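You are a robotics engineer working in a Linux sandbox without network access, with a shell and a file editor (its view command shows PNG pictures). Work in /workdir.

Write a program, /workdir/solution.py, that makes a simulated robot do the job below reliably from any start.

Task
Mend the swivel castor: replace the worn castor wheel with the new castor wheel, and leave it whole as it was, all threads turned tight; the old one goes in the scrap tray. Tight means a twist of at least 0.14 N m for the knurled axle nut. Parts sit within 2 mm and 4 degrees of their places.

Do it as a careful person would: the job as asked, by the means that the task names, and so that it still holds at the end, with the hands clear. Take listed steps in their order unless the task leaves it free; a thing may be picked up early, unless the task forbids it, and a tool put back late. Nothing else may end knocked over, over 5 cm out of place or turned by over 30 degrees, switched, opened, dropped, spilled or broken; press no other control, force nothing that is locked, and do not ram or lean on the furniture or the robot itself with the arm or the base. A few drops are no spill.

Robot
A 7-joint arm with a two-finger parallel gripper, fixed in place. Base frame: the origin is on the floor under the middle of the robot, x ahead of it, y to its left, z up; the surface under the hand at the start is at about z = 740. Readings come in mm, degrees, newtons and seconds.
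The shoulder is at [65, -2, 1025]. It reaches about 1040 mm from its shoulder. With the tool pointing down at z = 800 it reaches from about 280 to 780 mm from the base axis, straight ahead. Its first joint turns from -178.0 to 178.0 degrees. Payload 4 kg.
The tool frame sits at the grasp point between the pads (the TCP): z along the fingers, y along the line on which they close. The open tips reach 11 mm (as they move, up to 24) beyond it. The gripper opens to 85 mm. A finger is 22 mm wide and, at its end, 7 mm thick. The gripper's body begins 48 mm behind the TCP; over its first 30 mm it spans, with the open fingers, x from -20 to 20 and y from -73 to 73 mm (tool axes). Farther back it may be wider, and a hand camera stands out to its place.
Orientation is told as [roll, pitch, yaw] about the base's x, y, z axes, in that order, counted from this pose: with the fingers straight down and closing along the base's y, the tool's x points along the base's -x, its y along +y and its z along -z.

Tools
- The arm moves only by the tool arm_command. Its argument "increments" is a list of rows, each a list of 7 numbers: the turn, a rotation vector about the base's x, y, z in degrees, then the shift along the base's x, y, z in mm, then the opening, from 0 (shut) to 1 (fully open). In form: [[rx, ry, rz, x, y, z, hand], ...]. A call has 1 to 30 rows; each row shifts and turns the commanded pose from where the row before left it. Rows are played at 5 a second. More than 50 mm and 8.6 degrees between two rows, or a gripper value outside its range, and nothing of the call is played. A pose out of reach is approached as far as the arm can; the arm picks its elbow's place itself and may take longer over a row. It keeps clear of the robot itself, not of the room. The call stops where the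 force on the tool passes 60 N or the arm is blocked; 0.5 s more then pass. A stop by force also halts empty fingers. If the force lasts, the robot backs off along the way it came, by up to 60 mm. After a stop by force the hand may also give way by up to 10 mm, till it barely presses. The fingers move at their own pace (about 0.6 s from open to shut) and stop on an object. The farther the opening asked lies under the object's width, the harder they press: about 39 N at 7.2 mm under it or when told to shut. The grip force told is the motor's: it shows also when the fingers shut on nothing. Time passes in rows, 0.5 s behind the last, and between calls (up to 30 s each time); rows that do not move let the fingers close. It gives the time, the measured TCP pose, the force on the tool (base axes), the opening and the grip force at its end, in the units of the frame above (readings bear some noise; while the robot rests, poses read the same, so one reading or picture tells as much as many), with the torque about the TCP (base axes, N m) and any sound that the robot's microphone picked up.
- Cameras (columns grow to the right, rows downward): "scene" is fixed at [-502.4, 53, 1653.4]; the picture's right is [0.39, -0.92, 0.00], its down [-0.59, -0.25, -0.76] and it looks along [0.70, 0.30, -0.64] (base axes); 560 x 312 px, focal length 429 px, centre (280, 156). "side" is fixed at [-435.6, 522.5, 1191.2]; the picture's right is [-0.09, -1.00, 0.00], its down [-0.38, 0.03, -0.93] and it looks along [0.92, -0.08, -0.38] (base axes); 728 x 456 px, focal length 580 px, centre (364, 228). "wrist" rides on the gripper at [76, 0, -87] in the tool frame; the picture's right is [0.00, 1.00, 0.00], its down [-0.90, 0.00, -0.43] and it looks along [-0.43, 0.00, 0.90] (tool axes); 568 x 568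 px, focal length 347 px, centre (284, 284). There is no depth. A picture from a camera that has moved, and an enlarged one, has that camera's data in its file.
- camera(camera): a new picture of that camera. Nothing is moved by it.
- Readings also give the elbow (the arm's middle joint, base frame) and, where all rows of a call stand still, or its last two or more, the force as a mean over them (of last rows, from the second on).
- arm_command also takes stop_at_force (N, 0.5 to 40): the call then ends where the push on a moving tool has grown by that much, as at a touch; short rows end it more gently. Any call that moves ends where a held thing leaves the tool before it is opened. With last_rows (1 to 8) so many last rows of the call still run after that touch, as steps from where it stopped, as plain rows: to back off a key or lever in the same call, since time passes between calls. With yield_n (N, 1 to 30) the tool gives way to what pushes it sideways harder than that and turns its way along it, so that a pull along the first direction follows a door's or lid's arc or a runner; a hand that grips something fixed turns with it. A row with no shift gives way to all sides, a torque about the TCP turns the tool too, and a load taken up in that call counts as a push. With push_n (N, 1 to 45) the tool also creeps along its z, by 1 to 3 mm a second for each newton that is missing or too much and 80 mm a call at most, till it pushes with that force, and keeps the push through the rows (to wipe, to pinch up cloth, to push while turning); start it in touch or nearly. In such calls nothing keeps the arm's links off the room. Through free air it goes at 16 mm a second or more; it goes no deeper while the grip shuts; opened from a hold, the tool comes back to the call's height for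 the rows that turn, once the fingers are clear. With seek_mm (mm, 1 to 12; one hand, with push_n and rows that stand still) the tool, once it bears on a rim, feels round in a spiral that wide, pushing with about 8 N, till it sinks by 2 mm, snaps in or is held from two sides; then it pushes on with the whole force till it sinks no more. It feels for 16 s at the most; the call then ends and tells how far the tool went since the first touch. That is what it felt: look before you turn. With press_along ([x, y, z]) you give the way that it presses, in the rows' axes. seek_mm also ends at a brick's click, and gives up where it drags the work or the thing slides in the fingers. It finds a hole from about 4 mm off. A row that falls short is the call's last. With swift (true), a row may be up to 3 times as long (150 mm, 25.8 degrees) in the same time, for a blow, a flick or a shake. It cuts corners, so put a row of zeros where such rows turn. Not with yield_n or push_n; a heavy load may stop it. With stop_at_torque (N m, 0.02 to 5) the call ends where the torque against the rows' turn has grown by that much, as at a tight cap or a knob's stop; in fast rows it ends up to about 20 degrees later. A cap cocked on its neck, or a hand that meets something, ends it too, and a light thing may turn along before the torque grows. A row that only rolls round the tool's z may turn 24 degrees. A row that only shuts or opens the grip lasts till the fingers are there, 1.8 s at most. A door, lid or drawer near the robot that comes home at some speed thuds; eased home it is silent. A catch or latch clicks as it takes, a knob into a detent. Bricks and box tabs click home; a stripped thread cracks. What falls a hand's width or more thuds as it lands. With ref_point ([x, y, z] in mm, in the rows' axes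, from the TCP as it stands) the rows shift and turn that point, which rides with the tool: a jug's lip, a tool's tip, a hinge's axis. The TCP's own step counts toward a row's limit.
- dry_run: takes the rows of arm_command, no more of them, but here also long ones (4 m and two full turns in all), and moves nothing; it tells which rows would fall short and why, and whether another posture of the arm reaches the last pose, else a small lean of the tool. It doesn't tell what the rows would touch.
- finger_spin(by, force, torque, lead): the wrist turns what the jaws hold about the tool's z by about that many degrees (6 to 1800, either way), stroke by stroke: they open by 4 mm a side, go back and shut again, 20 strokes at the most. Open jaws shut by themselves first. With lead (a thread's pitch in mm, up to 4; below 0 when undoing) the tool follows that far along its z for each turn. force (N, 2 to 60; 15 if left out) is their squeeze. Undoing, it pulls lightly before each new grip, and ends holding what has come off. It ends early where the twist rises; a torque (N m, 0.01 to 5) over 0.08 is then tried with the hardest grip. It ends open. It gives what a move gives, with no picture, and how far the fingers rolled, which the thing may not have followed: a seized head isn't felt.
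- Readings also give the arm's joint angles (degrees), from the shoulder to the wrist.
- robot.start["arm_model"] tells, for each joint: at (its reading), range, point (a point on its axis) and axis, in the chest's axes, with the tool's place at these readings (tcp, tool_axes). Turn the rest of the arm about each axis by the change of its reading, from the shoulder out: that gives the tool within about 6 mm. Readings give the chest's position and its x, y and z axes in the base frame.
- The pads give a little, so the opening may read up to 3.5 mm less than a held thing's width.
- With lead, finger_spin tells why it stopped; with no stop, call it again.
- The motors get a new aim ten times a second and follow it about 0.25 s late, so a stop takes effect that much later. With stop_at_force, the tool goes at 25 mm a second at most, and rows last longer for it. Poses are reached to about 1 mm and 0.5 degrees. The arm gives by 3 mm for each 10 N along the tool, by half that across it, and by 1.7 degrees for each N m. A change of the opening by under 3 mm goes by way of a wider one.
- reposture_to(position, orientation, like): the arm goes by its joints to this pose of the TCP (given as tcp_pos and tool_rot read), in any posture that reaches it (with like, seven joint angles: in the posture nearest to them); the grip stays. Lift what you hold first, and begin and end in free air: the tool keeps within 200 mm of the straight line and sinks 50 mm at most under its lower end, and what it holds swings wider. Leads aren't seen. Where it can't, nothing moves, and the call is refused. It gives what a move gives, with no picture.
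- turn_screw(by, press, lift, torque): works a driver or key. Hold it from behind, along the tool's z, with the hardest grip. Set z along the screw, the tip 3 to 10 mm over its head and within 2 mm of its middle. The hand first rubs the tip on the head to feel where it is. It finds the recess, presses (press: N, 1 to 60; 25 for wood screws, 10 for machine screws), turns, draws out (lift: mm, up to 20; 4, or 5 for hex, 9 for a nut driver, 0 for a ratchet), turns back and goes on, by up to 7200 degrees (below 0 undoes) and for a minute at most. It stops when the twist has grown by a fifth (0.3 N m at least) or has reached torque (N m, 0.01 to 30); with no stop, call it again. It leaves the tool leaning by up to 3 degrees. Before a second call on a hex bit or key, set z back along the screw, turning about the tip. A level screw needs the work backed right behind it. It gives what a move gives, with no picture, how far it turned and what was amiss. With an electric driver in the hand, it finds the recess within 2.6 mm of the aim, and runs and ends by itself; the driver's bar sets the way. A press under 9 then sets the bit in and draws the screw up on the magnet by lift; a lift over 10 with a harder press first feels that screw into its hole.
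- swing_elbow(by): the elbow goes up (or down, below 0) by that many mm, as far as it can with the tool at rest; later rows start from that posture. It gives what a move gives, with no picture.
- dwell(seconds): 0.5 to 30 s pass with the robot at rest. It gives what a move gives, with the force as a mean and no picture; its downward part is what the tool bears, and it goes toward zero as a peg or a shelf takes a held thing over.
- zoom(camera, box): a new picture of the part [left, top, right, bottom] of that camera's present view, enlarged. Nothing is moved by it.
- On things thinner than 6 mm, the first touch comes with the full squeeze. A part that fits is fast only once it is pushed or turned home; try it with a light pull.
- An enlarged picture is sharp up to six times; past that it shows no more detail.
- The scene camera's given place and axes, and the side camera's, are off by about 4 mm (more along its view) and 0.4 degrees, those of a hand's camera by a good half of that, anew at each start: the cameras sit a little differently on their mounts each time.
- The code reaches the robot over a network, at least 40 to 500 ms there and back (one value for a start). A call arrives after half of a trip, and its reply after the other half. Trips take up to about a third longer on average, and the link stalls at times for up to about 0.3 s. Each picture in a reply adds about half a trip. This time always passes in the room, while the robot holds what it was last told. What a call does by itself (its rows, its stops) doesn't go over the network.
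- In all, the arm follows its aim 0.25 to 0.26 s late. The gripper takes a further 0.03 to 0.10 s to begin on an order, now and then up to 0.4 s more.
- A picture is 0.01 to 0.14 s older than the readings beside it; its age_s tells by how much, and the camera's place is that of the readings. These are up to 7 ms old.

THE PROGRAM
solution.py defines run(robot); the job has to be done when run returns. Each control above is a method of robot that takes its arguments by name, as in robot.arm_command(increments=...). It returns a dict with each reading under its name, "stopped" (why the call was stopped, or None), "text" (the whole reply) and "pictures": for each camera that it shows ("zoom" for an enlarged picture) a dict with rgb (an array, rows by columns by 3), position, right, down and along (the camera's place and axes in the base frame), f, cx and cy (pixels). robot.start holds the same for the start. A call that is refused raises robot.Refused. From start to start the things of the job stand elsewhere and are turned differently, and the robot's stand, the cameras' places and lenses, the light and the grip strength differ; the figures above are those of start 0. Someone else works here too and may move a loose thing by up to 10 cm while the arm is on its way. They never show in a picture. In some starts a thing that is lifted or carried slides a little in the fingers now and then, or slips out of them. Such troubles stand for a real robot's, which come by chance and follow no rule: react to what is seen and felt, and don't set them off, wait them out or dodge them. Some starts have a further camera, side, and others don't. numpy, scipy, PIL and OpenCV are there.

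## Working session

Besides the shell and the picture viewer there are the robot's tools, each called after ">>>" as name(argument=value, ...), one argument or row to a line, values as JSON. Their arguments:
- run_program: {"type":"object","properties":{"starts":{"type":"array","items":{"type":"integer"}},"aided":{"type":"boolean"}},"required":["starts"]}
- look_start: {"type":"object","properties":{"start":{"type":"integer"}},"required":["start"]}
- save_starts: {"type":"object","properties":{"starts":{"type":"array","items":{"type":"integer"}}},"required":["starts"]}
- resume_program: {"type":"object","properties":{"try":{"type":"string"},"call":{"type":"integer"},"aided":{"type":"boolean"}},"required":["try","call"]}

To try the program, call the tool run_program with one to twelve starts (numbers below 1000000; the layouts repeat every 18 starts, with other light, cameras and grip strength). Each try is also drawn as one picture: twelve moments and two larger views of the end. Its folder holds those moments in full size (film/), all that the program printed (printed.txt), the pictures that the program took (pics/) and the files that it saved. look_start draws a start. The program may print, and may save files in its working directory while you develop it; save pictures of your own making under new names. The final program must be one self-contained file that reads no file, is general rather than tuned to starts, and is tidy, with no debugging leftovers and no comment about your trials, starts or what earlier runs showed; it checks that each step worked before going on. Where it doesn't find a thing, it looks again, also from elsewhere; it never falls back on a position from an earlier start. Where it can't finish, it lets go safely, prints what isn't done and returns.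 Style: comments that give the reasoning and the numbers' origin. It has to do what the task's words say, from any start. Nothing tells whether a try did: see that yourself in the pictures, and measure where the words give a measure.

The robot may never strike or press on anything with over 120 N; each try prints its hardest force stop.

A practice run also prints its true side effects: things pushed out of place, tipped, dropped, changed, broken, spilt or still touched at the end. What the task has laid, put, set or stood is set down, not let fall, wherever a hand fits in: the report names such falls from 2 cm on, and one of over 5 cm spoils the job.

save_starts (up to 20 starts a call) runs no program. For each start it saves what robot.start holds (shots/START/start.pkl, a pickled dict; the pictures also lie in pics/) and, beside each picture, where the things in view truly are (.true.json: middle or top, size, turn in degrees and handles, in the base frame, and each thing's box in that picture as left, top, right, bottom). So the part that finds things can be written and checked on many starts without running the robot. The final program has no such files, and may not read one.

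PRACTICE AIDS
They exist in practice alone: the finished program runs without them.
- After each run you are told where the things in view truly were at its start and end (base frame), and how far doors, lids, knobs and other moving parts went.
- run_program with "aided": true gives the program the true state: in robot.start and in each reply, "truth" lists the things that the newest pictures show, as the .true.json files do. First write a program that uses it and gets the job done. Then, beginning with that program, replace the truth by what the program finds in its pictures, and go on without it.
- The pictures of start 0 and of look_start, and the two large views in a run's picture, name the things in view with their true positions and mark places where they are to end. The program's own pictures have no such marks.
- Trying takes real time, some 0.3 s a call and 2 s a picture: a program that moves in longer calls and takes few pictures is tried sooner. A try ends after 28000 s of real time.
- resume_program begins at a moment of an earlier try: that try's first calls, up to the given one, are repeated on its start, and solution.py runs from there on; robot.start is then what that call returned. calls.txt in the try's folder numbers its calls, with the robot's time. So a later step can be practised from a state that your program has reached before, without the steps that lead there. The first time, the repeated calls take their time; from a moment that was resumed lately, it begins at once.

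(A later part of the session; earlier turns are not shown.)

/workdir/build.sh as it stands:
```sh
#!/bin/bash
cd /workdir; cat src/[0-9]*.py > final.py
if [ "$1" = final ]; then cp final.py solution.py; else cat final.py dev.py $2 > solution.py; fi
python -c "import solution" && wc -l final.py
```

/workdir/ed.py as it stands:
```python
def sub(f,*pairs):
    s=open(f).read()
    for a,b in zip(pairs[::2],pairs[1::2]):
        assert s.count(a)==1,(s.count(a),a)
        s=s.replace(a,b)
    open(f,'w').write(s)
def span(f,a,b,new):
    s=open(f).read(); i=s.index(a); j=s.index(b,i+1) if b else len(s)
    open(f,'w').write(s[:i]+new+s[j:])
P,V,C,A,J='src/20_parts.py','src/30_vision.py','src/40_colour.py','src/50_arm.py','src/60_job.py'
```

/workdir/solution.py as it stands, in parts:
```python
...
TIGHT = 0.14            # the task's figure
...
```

```bash
cd /workdir && sed -n 1,330p src/60_job.py
```

```text
# ---------------------------------------------------------------------------- the job

PITCH = 1.25            # M8
THREAD_TURNS = 6.3      # from the thread's start to the nut's seat
TIGHT = 0.14            # the task's figure
SURELY_TIGHT = 0.2      # TIGHT and three times the noise of a torque reading
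HOVER = 50.0            # TCP above a part's top for a look: the part then shows clear of the fingers
LOW = 38.0              # a part this high over the table clears the tray's rim and all loose parts
TALL = 400.0            # the height assumed for unknown things
LOOKOUT = 290.0         # TCP above the table; three pictures from there cover 300 mm all round
ALOFT = 85.0            # TCP above the cap at which the hand may lean, whatever it holds
MAPPED = 330.0          # radius of the table's plan
HOPELESS = 250.0        # the cost of a grip that is sure to run into something
TRIES = 8


def sight(view, part, guess, shift, rise=0.0, lean=0.0, least=0.6):
    """The part's pose near the guess, or None if it isn't there. The right part bears out 0.7 or
    more of its edges and a wrong one up to 0.55; colour settles the doubtful cases. The cap's
    plain outline fits any hub, so it always needs its colour."""
    pose = fit(view, part.edges, guess, shift, rise, lean)
    genuine = pose.support > 0.75 and part is not CAP or pose.support > least and coloured(view, part, pose)
    near = length(pose.top - guess.top) < 1.5 * (shift + rise)
    facing = angle(pose.axis, unit(view.place - pose.top)) < 70       # edge-on circles fit any line
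    return pose if genuine and near and facing else None


def sight_castor(view, top):
    """The whole castor, cap and all, within the 35 mm by which a fixed camera may misplace it."""
    pose = fit(view, CASTOR_EDGES, Pose(top, UP), 35, 35)
    return pose if pose.support > 0.5 and sight(view, CAP, pose, 2, least=0.3) else None


class Job:
    def __init__(self, robot):
        self.arm = Arm(robot)
        self.eyes = Eyes(robot, self.arm)
        self.table = STATED_TABLE
        self.top = at_height(self.arm.tcp, self.table + CASTOR_HEIGHT)      # of the cap on its axle
        self.upright = self.arm.tool    # the tool's working pose
        self.where = {}                 # the last known pose of each part that isn't held or lost
        self.facing = {}                # the axis that a part is expected to have, if it isn't up
        self.worn_brownness = None
        self.tray = None
        self.spots = None               # a plan of the table
        self.known = self.relief = None     # for each spot: is it known what is there, and how high is that?
        self.blocked = []               # spots where something was felt after all
        self.barred = []                # grips on the way to which the hand met something

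    # ---- getting to know the place

    def find_castor(self):
        """A red patch counts only if an enlarged picture shows a whole castor of the right size
        round it, as printed pictures of castors have red caps too. Between looks the hand draws
        back and turns: that frees the fixed cameras' view and shows the wrist camera another side."""
        arm, eyes = self.arm, self.eyes
        area = plan(np.array([300.0, 0.0, self.top[2] - CAP.height / 3]), 750)
        for last_joint in math.copysign(1, arm.last_joint) * np.array([90, 20, -50, -120, 0]):
            for camera in eyes.frames:
                for spot in blobs(eyes.picture(camera), CAP.tint, CAP.radius, area):
                    pose = sight_castor(eyes.close_up(spot, 90, camera), spot)
                    if pose:
                        return pose.top
            arm.rise(self.table + 340)
            inward = unit(at_height(SHOULDER - arm.aim, 0)) * np.clip(apart(arm.aim, SHOULDER) - 330, 0, 60)
            with suppress(Setback):         # wherever the hand ends, it is out of its old place
                arm.move(arm.aim + inward, pointing_down(arm.aim, last_joint))
        raise Setback("no castor in sight")

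    def feel_cap(self, start, force):
        """The height of the cap's top, felt with shut fingers from `start` mm above. The aim lies
        1 mm deeper for each newton, since the arm gives by about 0.7."""
        tips = self.top + tip_reach(0) * UP
        self.arm.move(tips + start * UP, self.upright)
        self.arm.jaws(0)
        if not self.arm.move(tips - (start + force) * UP, speed=10, force=force):
            raise Setback("the cap can't be felt")
        return self.arm.tcp[2] - tip_reach(0)

    def survey(self):
        """Finds the axle, calibrates the wrist camera and maps the table."""
        arm, eyes = self.arm, self.eyes
        arm.jaws(FULL_OPENING)
        top = self.find_castor()
        # At +-90 degrees the last joint is far from its stops and the camera is beside the hand,
        # not between it and whatever stands behind the work.
        side = math.copysign(1, arm.last_joint)
        turns = [pointing_down(top, side * last_joint) for last_joint in (90, 0, -90)]
        self.upright = turns[0]
        lookout = self.table + LOOKOUT
        arm.unwind(at_height(SHOULDER + 400 * unit(top - SHOULDER), lookout), 90 * side)
        overviews, close_ups = [], []
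        for tool in turns:
            arm.move(within_reach(at_height(top, lookout), 25), tool)
            overviews.append(eyes.picture())
            close_ups.append(eyes.close_up(top, 85))
            pose = sight_castor(close_ups[-1], top)
            if not pose:
                raise Setback("the castor doesn't show from above")
            top = pose.top
        # The cap from three sides, far, near and from straight above: enough to tell the camera's
        # place on the hand from its tilt and from the cap's own place.
        for tool, back in zip(turns[::-1] + turns[:1], (0, 0, 0, WRIST_PLACE[0])):
            arm.move(top + HOVER * UP - back * tool[:, 0], tool)
            close_ups.append(eyes.close_up(top, 55))
        self.top = eyes.calibrate(close_ups, top)
        self.top[2] = self.feel_cap(12, 3)
        arm.rise(self.top[2] + HOVER)
        self.top = eyes.calibrate(close_ups, self.top, felt=True)
        self.table = self.top[2] - CASTOR_HEIGHT
        self.where = {part: self.seat(part) for part in (CAP, NUT, GUARD, BEARING, WORN)}
        self.map_table(overviews)
        # Over the tray the camera has to be on the castor's side, as nothing is known of the other.
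        self.upright = min(turns[::2], key=lambda tool: tool[:, 0] @ (self.tray - self.top))

    def map_table(self, views):
        """Finds the tray, the new wheel and the bare wood."""
        middle = at_height(self.top, self.table)
        self.eyes.cast = colour_cast(views, middle)
        for view in views:
            view.remount(self.eyes.mount)
            view.cast = self.eyes.cast
        self.worn_brownness = brownness(views, self.seat(WORN))
        self.tray = self.spot_tray(views, middle + TRAY_RIM * UP, 480)
        self.spots = plan(middle, MAPPED + 10)
        castor = self.distances(middle)
        bare = bare_wood(views, self.spots) & (castor < MAPPED)
        tray = (self.distances(self.tray) < 120) & (castor < MAPPED)        # its corners are 106 mm out
        # What is neither wood, castor nor tray may be tall, unless the arm has come in over it.
        ahead, aside, _ = np.moveaxis((self.spots - middle) @ rotation(azimuth(middle) * UP), -1, 0)
        self.known = bare | (castor < 150) | tray
        self.relief = np.select([bare, castor < 75, tray, castor < 150, (ahead < 0) & (abs(aside) < 230)],
                                [0, PLATE_HEIGHT, TRAY_RIM, BRACKET_HEIGHT, LOW], TALL)
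        self.where[NEW] = self.search(NEW)
        under_wheel = self.distances(self.where[NEW].top) < NEW.radius + 12
        self.known[under_wheel], self.relief[under_wheel] = True, 0

    def spot_tray(self, views, near, half):
        tray = find_tray(views, near, half)
        if tray is None:
            tray = find_tray([self.eyes.picture("scene")], near, half)
        if tray is None:
            raise Setback("no scrap tray in sight")
        return tray

    def tray_round(self, wheel):
        """Looks for the tray again, past a wheel that is in it or over it."""
        view = self.eyes.picture()
        view.hide(np.vstack([wheel.ring(WORN.radius + 3, depth) for depth in (0, WORN.height)]))
        return self.spot_tray([view], self.tray, 240)

    def distances(self, point):
        return np.linalg.norm((self.spots - point)[..., :2], axis=-1)

    def free_spots(self, part):
        """Bare spots, best first: near the castor, rather not toward the table's front edge, with room
        for the open fingers (48 mm to each side), and with the hand's camera clear of unknown things."""
        need = max(part.radius + 15, 48)
        things = [(pose.top, max(other.radius, 48 + part.radius - need)) for other, pose in self.where.items()]
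        things += [(spot, 40) for spot in self.blocked] + [(self.top, NEW.radius + 15)]
        room = np.min([clearance(self.relief == 0)] + [self.distances(at) - size for at, size in things], axis=0)
        fits = (room > part.radius + 8) & (abs(self.distances(SHOULDER) - 490) < 190)       # in easy reach
        cost = (self.distances(self.top) - 0.3 * self.distances(SHOULDER) + 30 * np.maximum(need - room, 0)
                + 3 * np.maximum(CAMERA_REACH - clearance(self.known), 0))
        spots = peaks(fits * (cost.max() - cost), self.spots, 40, 0, 20)
        if part is WORN:
            spots.append(at_height(self.tray, self.table + TRAY_FLOOR))
        if not spots:
            raise Setback(f"no free spot for the {part.name}")
        return spots

    def crowding(self, part, grip):
        """How deep the open hand would dip into things, summed over its points."""
        local, pose = hand_points(grip.opening), self.where.get(part)
        if grip.plain:
            # The camera's line of sight to the collar's foot has to be free as well.
            foot = [part.width / 2, 0, stand_off(part) + part.body[0][3]]
            local = np.vstack([local, np.linspace(foot, WRIST_PLACE, 60)[3:]])
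        points = grip.tcp + local @ grip.tool.T
        cells = np.rint((points - self.spots[0, 0]) / CELL).astype(int).clip(0, len(self.spots) - 1)
        ground = self.table + self.relief[cells[:, 1], cells[:, 0]]
        berth = np.where(local[:, 2] > -45, 2, 10)          # behind the fingers the points are sparse
        bodies = [(other.body, at) for other, at in self.where.items() if other is not part]
        dips = [depth_in(body, at, points) + berth for body, at in bodies + [(AXLE, self.seat(CAP))]]
        if pose:
            # The relief is coarse; round the part the ground can't be higher than its foot.
            beside = np.linalg.norm((points - pose.middle(part))[:, :2], axis=1) < part.radius + 25
            lowest = max(pose.middle(part)[2] - stature(part, pose.axis), self.table)
            ground[beside] = np.minimum(ground[beside], lowest)
            if not grip.plain:
                shut = grip.tcp + hand_points(grip.width) @ grip.tool.T
                dips += [depth_in(part.body, pose, points), depth_in(part.body, pose, shut), lowest + 1 - shut[:, 2]]
        return np.clip(dips + [ground - points[:, 2]], 0, 5).sum()

    def best(self, part, grips):
        """The cheapest of these grips, counting crowding and earlier failures too."""
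        best, least = None, math.inf
        for grip in sorted(grips, key=lambda grip: grip.cost):
            stations = grip.tcp, at_height(grip.tcp, self.top[2] + (35 if grip.plain else ALOFT))
            if grip.cost < least and all(comfortable(tcp, grip.tool) for tcp in stations):
                failures = sum(length(grip.tcp - old.tcp) < 15 and abs(grip.tool[:, 1] @ old.tool[:, 1]) > 0.9
                               and angle(grip.tool[:, 2], old.tool[:, 2]) < 12 for old in self.barred)
                cost = grip.cost + 2 * self.crowding(part, grip) + 60 * failures
                if cost < least:
                    best, least = replace(grip, cost=cost), cost
        return best

    def choose_grip(self, part):
        pose = self.where[part]
        plain = plain_grips(part, pose, self.upright)
        grip = self.best(part, plain)
        if not grip or grip.cost > 30 and not self.on_axle(pose):
            grip = self.best(part, plain + askew_grips(part, pose))
        if not grip or grip.cost > HOPELESS and not self.on_axle(pose):
            del self.where[part]        # it may have been mistaken
            raise Setback(f"the {part.name} is out of reach")
        return grip

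    # ---- finding a part

    def seat(self, part):
        return Pose(self.top - part.seat * UP, UP)

    def on_axle(self, pose):
        return apart(pose.top, self.top) < 3

    def resting(self, part, pose, eye):
        """A picture tells distance worst, so a part that is found about level and about at the
        height of the table, the tray's floor or its seat is taken to stand right on that."""
        if not pose or pose.tilt > (10 if self.on_axle(pose) else 5):
            return pose
        level = self.table + part.height + (TRAY_FLOOR if apart(pose.top, self.tray) < TRAY_SIDE / 2 else 0)
        if self.on_axle(pose):
            level = self.seat(part).top[2]
        step, ray = level - pose.top[2], eye - pose.top
        # The shadow round a part's foot makes it look smaller, and so up to 4 mm too low.
        return Pose(pose.top + (ray * step / ray[2] if -2 < step < 6 else 0), UP, pose.support)

    def look(self, part, guess, shift):
        """The upright part, if it is still near the guess. The axle hides some edges of what is on it."""
        view = self.eyes.close_up(guess.top, part.radius + 16)
        shift, least = (1, 0.35) if self.on_axle(guess) else (shift, 0.6)
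        any_height = sight(view, part, guess, shift, 3, least=least)
        least = max(least, 0.85 * any_height.support) if any_height else least
        return self.resting(part, sight(view, part, guess, shift, least=least) or any_height, view.place)

    def circle(self, point, height):
        """Takes the camera round the point, clear of all that may be tall, and pauses three times."""
        roomy = (clearance(self.relief < TALL) > CAMERA_REACH) | (self.distances(self.top) < 5)
        centre = within_reach(self.spots[roomy][self.distances(point)[roomy].argmin()] + height * UP, 25)
        self.arm.rise(self.top[2] + ALOFT)
        self.arm.hand = 1.0
        for last_joint in math.copysign(1, self.arm.last_joint) * np.array([110, 0, -110]):
            self.arm.move(centre, pointing_down(centre, last_joint))
            yield

    def examine(self, part, spot, eye, reach=0.0):
        """The part's likeliest pose on the line from that spot of the table to the eye, or up to
        `reach` beside it. So wide a space is gone through in tiles of the part's size."""
        ray, spread = unit(eye - spot) * CASTOR_HEIGHT, 0.8 * part.radius + 6
        views = [self.eyes.close_up(spot + ray / 2, part.radius + max(spread, reach) + 25)
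                 for _ in self.circle(spot, 180)]
        scatter = np.random.default_rng(0).uniform(-1, 1, (20000, 3))
        places = spot + (0.5 + 0.6 * scatter[:, 2:]) * ray + scatter * [spread, spread, 0]
        count = max(math.ceil(reach / spread), 1)
        steps = (2 * np.arange(count) + 1 - count) * reach / count
        poses = [fit_fallen(views, part, places + [x, y, 0], self.table, self.seat(part))
                 for x, y in product(steps, steps)]
        # Outlines don't tell the cap from a hub, nor the wheels apart; the worn tyre is 0.18 browner.
        if part is CAP:
            poses = [pose for pose in poses if any(coloured(view, part, pose) for view in views)]
        if part in (WORN, NEW):
            poses = [pose for pose in poses if (brownness(views, pose) > self.worn_brownness - 0.09) == (part is WORN)]
        return max(poses, key=lambda pose: pose.support, default=Pose(spot, UP))

    def leads(self, part):
        """Arguments for examine(), likeliest first: wood that something has come to cover, patches of
        the part's colour, and the castor, on which colour is no guide."""
        views = [self.eyes.picture() for _ in self.circle(self.top, LOOKOUT)]
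        vacant = np.all([self.distances(pose.top) > other.radius + 3 for other, pose in self.where.items()
                         if not self.on_axle(pose)], axis=0)
        seen = np.any([view.tints(self.spots)[1] for view in views], axis=0)
        covered = vacant & seen & (self.relief == 0) & ~bare_wood(views, self.spots)
        ranked = [(rank - 0.5, spot, spot + UP)
                  for rank, spot in enumerate(peaks(clearance(covered), self.spots, 2 * part.radius, 3, 3))]
        # Seen from the side, the bearing shows only its steel.
        tints = [(part.tint, clearance(~self.known) < part.radius + 20)]
        tints += [(GREY, self.known)] if part is BEARING else []
        for view, (tint, allowed) in product(views, tints):
            spots = blobs(view, tint, part.radius, self.spots, allowed & vacant)
            ranked += [(rank, spot, view.place) for rank, spot in enumerate(spots)]
        leads = []
        for _, spot, eye in sorted(ranked, key=lambda lead: lead[0]):
            if all(apart(spot, lead[0]) > part.radius / 2 + 6 for lead in leads):
                leads.append((spot, eye))
        return leads[:2] + [(at_height(self.top, self.table), self.top, NEW.radius)] + leads[2:]

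    def search(self, part):
        """The true pose has a support of 0.75 or more, unless it is partly hidden; other things
        reach 0.65."""
        poses = []
        for lead in self.leads(part):
            poses.append(self.examine(part, *lead))
            if poses[-1].support > 0.72:
                break
        pose = max(poses, key=lambda pose: pose.support)
        if pose.support < 0.55:
            raise Setback(f"the {part.name} is nowhere to be seen")
        return self.resting(part, pose, pose.top + UP)

    def locate(self, part):
        """Ends above the part and tells a plain grip for it. A part that allows none, because it has
        tumbled or is hemmed in, is first moved."""
        for _ in range(5):
            if part not in self.where:
                self.where[part] = self.search(part)
            # Where both faces look alike, only what was done to a part tells which is its top.
            if not part.underside and self.where[part].axis @ self.facing.get(part, UP) < 0:
                self.where[part] = self.where[part].overturned(part)
            self.facing[part] = self.where[part].axis
            grip = self.choose_grip(part)
            if not grip.plain:
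                self.retrieve(part, grip)
                continue
            guess, clear = self.where.pop(part), self.top[2] + 35
            hover = guess.top + HOVER * UP
            self.arm.hand = part.opening / FULL_OPENING
            self.arm.move(at_height(hover, max(hover[2], clear)), grip.tool, over=clear)
            self.approach(grip, hover)
            pose = self.look(part, guess, 10)
```

```bash
cd /workdir && sed -n 330,640p src/60_job.py
```

```text
            pose = self.look(part, guess, 10)
            if pose:
                self.where[part] = pose
                return grip
        raise Setback(f"the {part.name} doesn't stand where it can be gripped")

    # ---- handling a part

    def approach(self, grip, tcp):
        """Feels its way to a point on the way to a grip; a touch bars that grip."""
        if length(tcp - self.arm.aim) > 3 and self.arm.move(tcp, force=5) and length(tcp - self.arm.tcp) > 2:
            self.barred.append(grip)
            raise Setback("the hand met something")

    def seize(self, part, grip):
        arm = self.arm
        arm.jaws(0)
        width = arm.opening
        if abs(width - grip.width) > 3.5:
            arm.jaws(max(grip.opening, min(width + 10, FULL_OPENING)))
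            raise Setback(f"the jaws shut to {width:.0f} mm, which is not the {part.name}")
        arm.held, arm.held_width = part, width

    def retrieve(self, part, grip):
        """Takes a part in an askew grip and puts it on a free spot, as nearly upright as the arm can
        turn it. A tilt of up to 60 degrees rights itself; an overturned part needs two goes."""
        arm, high = self.arm, self.top[2] + ALOFT
        pose = self.where.pop(part)
        placing = self.best(part, placings(part, pose, grip, self.free_spots(part)))
        if not placing:
            raise Setback(f"no way to stand the {part.name} up")
        start = grip.tcp - 25 * grip.tool[:, 2]
        arm.hand = grip.opening / FULL_OPENING
        arm.travel(at_height(start, high), grip.tool)
        self.approach(grip, start)
        self.approach(grip, grip.tcp)
        self.barred.append(grip)        # should the part still lie there afterwards
        self.seize(part, grip)
        if arm.move(start + 20 * UP, force=25):
            arm.move(grip.tcp, force=25)
            arm.release(grip.opening)
            raise Setback(f"what was taken for the {part.name} doesn't come free")
        arm.travel(at_height(placing.tcp, high), placing.tool)
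        if not arm.move(placing.tcp + 5 * UP, force=4):
            arm.move(placing.tcp - 12 * UP, speed=10, force=3)
        axis = self.facing[part] = placing.tool @ (pose.axis @ grip.tool)
        if part is GUARD and angle(axis, UP) > 65:
            # Standing on its thin rim it pivots between the pads, so it can be drawn on to 60 degrees.
            draw = (0.5 - axis[2]) * unit(at_height(axis, 0)) + 0.13 * UP
            arm.move(arm.aim - part.radius * draw, force=15)
        arm.release(grip.opening)
        arm.move(arm.aim - 25 * placing.tool[:, 2] + 5 * UP, force=10)

    def pick(self, part, grip):
        arm, pose = self.arm, self.where[part]
        mounted = self.on_axle(pose)
        # A last look with the tips just above it: someone may have moved it meanwhile.
        self.approach(grip, pose.top + (tip_reach(part.width) + 6) * UP)
        again = self.look(part, pose, 4)
        if not again or apart(again.top, pose.top) > 2:
            raise Setback(f"the {part.name} has moved")
        pose = Pose(at_height(self.top, again.top[2]), UP) if mounted else again
        grasp = pose.top + stand_off(part) * UP
        self.approach(grip, grasp)
        arm.settle(grasp, grip.tool)
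        if mounted and part is NUT:
            self.unscrew(pose)
        self.seize(part, grip)
        del self.where[part]
        if mounted:
            stuck = arm.move(at_height(grasp, self.carry_height(part)), self.upright, force=25)
        else:
            stuck = arm.move(grasp + 10 * UP, force=25)
        if stuck:
            arm.move(grasp, force=5)
            self.release(part, pose)
            raise Setback(f"the {part.name} doesn't come free")

    def carry_height(self, part):
        """TCP height at which the held part clears the axle even if it hangs askew by 10 degrees."""
        return self.top[2] + 0.17 * part.radius + part.height + stand_off(part)

    def carry(self, part, foot):
        """Takes the held part to where its underside is at that point: low and gently, so that
        it won't roll far if it slips."""
        tcp = within_reach(foot + (part.height + stand_off(part)) * UP, 15)
        self.arm.move(tcp, self.upright, speed=80, over=self.carry_height(part))

    def gauge(self, part):
        """Sees how the held part sits in the fingers and turns it level if it has slid.
        Returns the step from its top to the TCP, or None if it can't be made out."""
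        arm = self.arm
        for _ in range(3):
            guess = Pose(arm.tcp + stand_off(part) * arm.tool[:, 2], -arm.tool[:, 2])
            view = self.eyes.close_up(guess.top, min(part.radius, 30) + 14)
            arm.check_hold()
            pose = sight(view, part, guess, 3, 4, 5, least=0.7) or sight(view, part, guess, 8, 10, 30)
            if not pose:
                return None
            if pose.tilt < 2.5:
                return arm.tcp - pose.top
            level = tipping(pose.axis, UP)
            arm.settle(pose.top + level @ (arm.tcp - pose.top), level @ arm.tool)
        return None

    def release(self, part, pose):
        self.arm.release(part.opening)
        self.where[part] = pose

    def set_down(self, part, spot):
        """Stands the held part on the spot; it lets go only on feeling the surface at its height."""
        self.carry(part, spot + LOW * UP)
        arm, offset = self.arm, self.gauge(part)
        if offset is None:
            offset = stand_off(part) * UP
        # If the part has slid up past the finger tips, it is they that touch.
        offset[2] = max(offset[2], tip_reach(part.width) - part.height)
        goal = within_reach(spot + part.height * UP + offset, 15)
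        touched = arm.move(goal + 4 * UP, force=4) or arm.move(goal - 8 * UP, speed=10, force=4)
        if not touched or abs(arm.tcp[2] - goal[2]) > 3:
            self.blocked.append(spot)
            raise Setback(f"the {part.name} came to rest {arm.tcp[2] - goal[2]:.0f} mm off its height")
        self.release(part, Pose(goal - offset, UP))

    def confirm(self, part):
        """Checks that the part is where it was left."""
        pose = self.where[part]
        self.arm.move(within_reach(pose.top + HOVER * UP, 5))
        if not self.look(part, pose, 10):
            raise Setback(f"the {part.name} isn't where it was left")

    def back_off(self):
        """After a setback: stands a held part on the table and lifts the hand clear."""
        if self.arm.held:
            self.set_down(self.arm.held, self.free_spots(self.arm.held)[0])
        self.arm.rise(self.top[2] + 70)

    def let_go(self):
        """The last resort: lowers a held part till it rests on anything, opens and lifts the hand."""
        if self.arm.held:
            self.arm.move(at_height(self.arm.aim, self.table + 15), force=4)
            self.arm.release(min(self.arm.opening + 15, FULL_OPENING))
        self.arm.rise(self.top[2] + 130)

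    # ---- the nut and the cap

    def loosen(self):
        """Weak fingers just slip round a tight nut. A fresh grip and a jerk still gain a degree or
        two if the pads lie flat on the knurl, which repeats every 30 degrees; 8 degrees free the nut."""
        arm = self.arm
        grasp = arm.aim
        for lap in range(20):
            for turn in range(lap % 6, 30, 6):
                arm.jaws(NUT.opening)
                arm.move(grasp, rotation(turn * UP) @ self.upright)
                arm.jaws(0)
                arm.twist(-23)          # a row may roll by 24 degrees
            if arm.undoes_freely(TIGHT):
                break
        arm.jaws(NUT.opening)
        arm.settle(grasp, self.upright)

    def unscrew(self, pose):
        # A nut that has dropped onto the thread's start catches there till it is turned in a little.
        if pose.top[2] > self.seat(NUT).top[2] + PITCH * (THREAD_TURNS - 1):
            self.arm.spin(90, force=30, lead=PITCH, torque=TIGHT)
        else:
            self.loosen()
        for _ in range(4):          # a call of finger_spin makes two to three turns
            stop = self.arm.spin(-1800, force=30, lead=-PITCH, torque=0.5)
            if stop:
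                break
        if "come off" not in stop:
            self.arm.jaws(NUT.opening)
            raise Setback(f"the nut doesn't come off: {stop or 'it goes on turning'}")

    def screw_home(self):
        """Runs the held nut down till it is tight, then measures the twist that it holds."""
        arm = self.arm
        arm.held, self.where[NUT] = None, self.seat(NUT)
        rolled = 0
        for _ in range(5):
            stop = arm.spin(1800, force=30, lead=PITCH, torque=1.25 * TIGHT)
            rolled += arm.reply.get("fingers rolled", 0)
            if stop or rolled > 360 * (THREAD_TURNS + 1):      # a weak grip slips before it stops
                break
        # The rest is done by hand, in steps that add at most 0.25 N m. Weak fingers slip round
        # the nut and bite once in 30 degrees, so the last joint needs that much travel.
        arm.jaws(NUT.opening)
        arm.move(arm.aim, self.upright)
        arm.jaws(0)
        twists = [0.0]
        while twists[-1] < SURELY_TIGHT and len(twists) < 100:
            twists.append(arm.twist(0.4))
        arm.jaws(NUT.opening)
        arm.rise(self.top[2] + 40)
        twist = twists[-1] if twists[-1] >= SURELY_TIGHT else np.convolve(twists, np.ones(3) / 3).max()
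        if twist < TIGHT:
            raise Setback(f"the nut holds only {twist:.2f} N m")
        print(f"The nut holds {twist:.2f} N m.")

    def press_cap(self):
        """The cap snaps on at 8 to 13 N; it must then stand as high as it did at first."""
        self.arm.rise(self.top[2] + 32)
        proud = self.feel_cap(8, 20) - self.top[2]
        self.arm.rise(self.top[2] + HOVER)
        if proud > 0.5:
            raise Setback(f"the cap stands {proud:.1f} mm too high")

    # ---- the steps

    def take_off(self, part):
        grip = self.locate(part)
        if self.where[part].top[2] > self.table + part.height + 2:      # else it stands on the table
            spot = self.free_spots(part)[0]
            self.pick(part, grip)
            self.set_down(part, spot)
            self.confirm(part)

    def scrap(self, part):
        self.pick(part, self.locate(part))
        for _ in range(3):          # someone may have moved the tray
            self.carry(part, at_height(self.tray, self.table + TRAY_FLOOR + LOW))
            tray = self.tray_round(Pose(self.arm.tcp - stand_off(part) * UP, UP))
            if apart(tray, self.tray) < 10:
                break
            self.tray = tray
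        self.set_down(part, at_height(self.tray, self.table + TRAY_FLOOR))
        self.confirm(part)
        self.arm.rise(self.top[2] + ALOFT)
        self.tray = self.tray_round(self.where[part])
        if apart(self.where[part].top, self.tray) > 40:         # in a corner of the tray it is 35 mm off
            raise Setback(f"the {part.name} isn't in the tray")

    def put_on(self, part):
        arm, seat = self.arm, self.seat(part)
        self.pick(part, self.locate(part))
        # The nut stops on the thread's start, 8 mm over its seat, and the cap on its snap ring.
        stops_at = {NUT: 9.5, CAP: 5.0}.get(part, 1.5)
        self.carry(part, self.top + 0.17 * part.radius * UP)
        offset = self.gauge(part)
        if offset is None:
            raise Setback(f"the {part.name} can't be made out in the fingers")
        # Tips that reach too far would land first, and the nut is spun about the tool's axis.
        skew = length(offset[:2]) > 1.2 or angle(-arm.tool[:, 2], UP) > 2
        if not -1.5 < offset[2] - stand_off(part) < 3.5 or part is NUT and skew:
            raise Setback(f"the {part.name} doesn't sit right in the fingers")
        goal = seat.top + offset
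        start = self.top[2] - AXLE_TIP + 4 + part.height + offset[2]
        # Each move ends up to 1.5 mm off by chance, a little more than the chamfers take up.
        for _ in range(5):
            arm.settle(at_height(goal, start))
            touched = arm.move(goal - 8 * UP, speed=5 if part is NUT else 15, force=4)
            proud = arm.tcp[2] - goal[2]
            if touched and proud < stops_at:
                break
            start = arm.tcp[2] + 4
            arm.move(at_height(arm.aim, start), force=25)
        else:
            arm.move(at_height(arm.aim, self.carry_height(part)), force=25)
            raise Setback(f"the {part.name} stops {proud:.0f} mm over its seat")
        if part is NUT and proud < 4:
            self.facing[NUT] = -UP
            arm.move(at_height(arm.aim, self.carry_height(part)), force=25)
            raise Setback("the nut slides past the thread without taking; it will be turned over")
        if part is NUT:
            self.screw_home()
        else:
            arm.move(goal - 18 * UP, speed=10, force=15 if part is CAP else 8)
            self.release(part, seat)
        if part is CAP:
            self.press_cap()
        self.confirm(part)


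def run(robot):
    job = Job(robot)
    stack = (CAP, NUT, GUARD, BEARING)
    steps = [("find the castor, the new wheel and the tray", job.survey, ())]
    steps += [(f"take off the {part.name}", job.take_off, (part,)) for part in stack]
    steps += [("put the worn wheel in the scrap tray", job.scrap, (WORN,))]
    steps += [(f"fit the {part.name}", job.put_on, (part,)) for part in (NEW, *reversed(stack))]

    def succeeds(name, step, parts=()):
        try:
            step(*parts)
        except (Setback, robot.Refused, ValueError) as trouble:         # the last: a fit without data
            print(f"Trying to {name}: {trouble}.")
            return False
        return True

    def gets_done(step):
        job.blocked, job.barred = [], []
        for _ in range(TRIES):
            if succeeds(*step):
                return True
            if not any(succeeds("clear the hand", job.back_off) for _ in range(2)):
                succeeds("let go", job.let_go)
        return False

    while steps and gets_done(steps[0]):
        del steps[0]
    succeeds("let go", job.let_go)
    if steps:
        print("Not done: " + "; ".join(name for name, _, _ in steps) + ".")
    else:
        print("The castor is mended and the worn wheel is in the scrap tray.")
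```

```bash
cd /workdir && cp -r src src_v6 && PYTHONPATH=. python - <<'E'
from ed import *
sub(J,"SURELY_TIGHT = 0.2      # TIGHT and three times the noise of a torque reading",
"SURELY_TIGHT = 0.25     # a tight nut comes undone 0.03 under what it took, and readings scatter by 0.02")
E
./build.sh; awk 'length>120' solution.py; cat dev.py; cat L.sh K.sh
```

```text
1537 final.py
_SKIP=("joints allow a turn about the tool's z of",'clock','tcp_pos','tool_rot','contact_force','torque','gripper_width','finger_force','joint angles','elbow','chest position','chest axes','mean force')
_N={'hub cap':'hub cap','axle nut':'knurled axle nut','thread guard':'thread guard','bearing':'wheel bearing','worn wheel':'worn castor wheel','new wheel':'new castor wheel'}
                _log(s.n,who,r['clock'],r['tcp_pos'],r['tool_rot'],'F',r.get('mean force',r['contact_force']),'Tz',r['torque'][2],'w',r['gripper_width'],r['finger_force'],'j7',r['joint angles'][6],'E',np.round(r['elbow'][:2]).astype(int),extra or '')
                    _META.append(dict({a:(v.tolist() if hasattr(v,'tolist') else v) for a,v in c.items() if a!='rgb'},n=s.n,who=who,cam=k.get('camera'),tcp=s.last['tcp_pos'],rot=s.last['tool_rot'],w=s.last['gripper_width'],truth=r.get('truth'),text=r['text'][:200]))
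    _log('      sight',part.name,a,'OK' if p else 'no','sup %.2f'%q.support,q.top,'tilt %.1f'%q.tilt,'| truth',t.get('centre'),t.get('foot_top_z'),t.get('tilt'))
    t=t.split(': ',1)[1][:70] if t.startswith('Trying') else t[:45] if t.startswith('Not done') else 'DONE' if 'is mended' in t else t
    _log('      fallen',part.name,'sup %.2f'%p.support,p.middle(part),'tilt %.0f'%p.tilt,'| truth',t.get('centre'),t.get('tilt'),'%.0fs'%(_time.time()-t0)); return p
    if g and (g.cost>0 or not g.plain): _log('      grip',g.plain,g.tcp,'z',g.tool[:,2],'x',g.tool[:,0],'lean %.0f w %.0f cost %.1f crowd %.1f'%(lean_of(g.tool),g.width,g.cost,s.crowding(part,g)))
        _json.dump(dict(pics=_META,mount=j.eyes.mount.tolist(),cast=j.eyes.cast.tolist(),top=j.top.tolist()),open('meta2.json','w'))


# ======== DEV ONLY
import json as _json, time as _time, traceback as _tb, pickle as _pk
np.set_printoptions(precision=2, suppress=True, linewidth=200)
_LOG=[]; _T={}; _META=[]
def _log(*a): _LOG.append(' '.join(str(x) for x in a))
_SKIP=("joints allow a turn about the tool's z of",'clock','tcp_pos','tool_rot','contact_force','torque','gripper_width','finger_force','joint angles','elbow','chest position','chest axes','mean force')
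_N={'hub cap':'hub cap','axle nut':'knurled axle nut','thread guard':'thread guard','bearing':'wheel bearing','worn wheel':'worn castor wheel','new wheel':'new castor wheel'}
def _do(s,name,k): return getattr(s.r,name)(**k)
class _Proxy:
    def __init__(s,r): s.r=r; s.start=r.start; s.Refused=r.Refused; s.n=0; s.ff=0; s.last=r.start
    def __getattr__(s,name):
        def call(**k):
            import sys
            f=sys._getframe(1); who=[]
            while f and f.f_code.co_name not in('succeeds','run'): who.append(f.f_code.co_name); f=f.f_back
            r=_do(s,name,k); s.n+=1
            for t in r.get('truth') or []: _T[t['name']]=t
            who='<'.join(w for w in who if w[0]!='<')
            if 'tcp_pos' in r:
                s.last=r; s.ff=max(s.ff,r['finger_force'])
                extra=[l[:150] for l in r['text'].split('\n') if l.split(':')[0] not in _SKIP]
                _log(s.n,who,r['clock'],r['tcp_pos'],r['tool_rot'],'F',r.get('mean force',r['contact_force']),'Tz',r['torque'][2],'w',r['gripper_width'],r['finger_force'],'j7',r['joint angles'][6],'E',np.round(r['elbow'][:2]).astype(int),extra or '')
            elif r.get('pictures'):
                for cam,c in r['pictures'].items():
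                    _META.append(dict({a:(v.tolist() if hasattr(v,'tolist') else v) for a,v in c.items() if a!='rgb'},n=s.n,who=who,cam=k.get('camera'),tcp=s.last['tcp_pos'],rot=s.last['tool_rot'],w=s.last['gripper_width'],truth=r.get('truth'),text=r['text'][:200]))
                _log(s.n,who,name,k)
            else: _log(s.n,who,name,r['text'][:300])
            return r
        return call
_sight=sight
def sight(view,part,guess,*a,**k):
    p=_sight(view,part,guess,*a,**k); t=_T.get(_N[part.name],{}); q=_FIT[0]
    _log('      sight',part.name,a,'OK' if p else 'no','sup %.2f'%q.support,q.top,'tilt %.1f'%q.tilt,'| truth',t.get('centre'),t.get('foot_top_z'),t.get('tilt'))
    return p
_fit=fit; _FIT=[None]
def fit(view,edges,*a,**k):
    p=_FIT[0]=_fit(view,edges,*a,**k)
    if edges is CASTOR_EDGES: _log('      castor %.2f'%p.support,p.top)
    return p
_ft=find_tray
def find_tray(*a):
    p=_ft(*a); _log('      tray',p,_T.get('castor scrap',{}).get('top')); return p
_cal=Eyes.calibrate
def _c(s,*a,**k):
    p=_cal(s,*a,**k); _log('      cal',p,s.mount,_T.get('hub cap',{}).get('centre')); return p
Eyes.calibrate=_c
_J=[]; _ji=Job.__init__
def _i(s,r): _J.append(s); _ji(s,r)
Job.__init__=_i
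_print=print
_P=[]
def print(*a):
    _log('PRINT',*a); t=' '.join(map(str,a))
    t=t.split(': ',1)[1][:70] if t.startswith('Trying') else t[:45] if t.startswith('Not done') else 'DONE' if 'is mended' in t else t
    if 'left the fingers' in t and _P and _P[-1].startswith('DROP') or t in _P[-2:]: return
    _P.append(t); _print(t)
_ff=fit_fallen
def fit_fallen(views,part,places,ground,seat):
    t0=_time.time(); p=_ff(views,part,places,ground,seat); t=_T.get(_N[part.name],{})
    _META[-1]['fallen']=dict(part=part.name,places=places[:3000].round(1).tolist())
    _log('      fallen',part.name,'sup %.2f'%p.support,p.middle(part),'tilt %.0f'%p.tilt,'| truth',t.get('centre'),t.get('tilt'),'%.0fs'%(_time.time()-t0)); return p
_b=Job.best
def _best(s,part,grips):
    g=_b(s,part,grips)
    if g and (g.cost>0 or not g.plain): _log('      grip',g.plain,g.tcp,'z',g.tool[:,2],'x',g.tool[:,0],'lean %.0f w %.0f cost %.1f crowd %.1f'%(lean_of(g.tool),g.width,g.cost,s.crowding(part,g)))
    return g
Job.best=_best
_run=run
def run(robot):
    p=_Proxy(robot)
    try: _run(p)
    except Exception: print(_tb.format_exc()[-700:])
    finally:
        open('log.txt','w').write('\n'.join(_LOG)+'\n'); j=_J[0]
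        _json.dump(dict(pics=_META,mount=j.eyes.mount.tolist(),cast=j.eyes.cast.tolist(),top=j.top.tolist()),open('meta2.json','w'))
        if j.relief is not None: cv2.imwrite('map.png',(j.relief*2).astype(np.uint8))
        _print('calls',p.n,'clock',p.last['clock'],'grip',p.ff)
#!/bin/bash
# L.sh run : compact log
grep -v -E "^[0-9]* (rest|close_up)" runs/$1/log.txt | sed 's/the force on the tool changed.*/FORCE/; s/<put_on//; s/<take_off//; s/<travel<visit//; s/| truth/|/' | cut -c1-${2:-200}
#!/bin/bash
# K.sh run : only key events
./L.sh $1 400 | grep -v -E "circle<|picture<|raise_elbow|lean<|travel<|settle<|move<rise" | sed -E 's/<locate//; s/ Tz [-0-9.]+//; s/ j7 [-0-9.]+ E \[[^]]*\]//; s/stopped in row [0-9]+: //; s/; the commanded pose.*//' | cut -c1-${2:-170}
```

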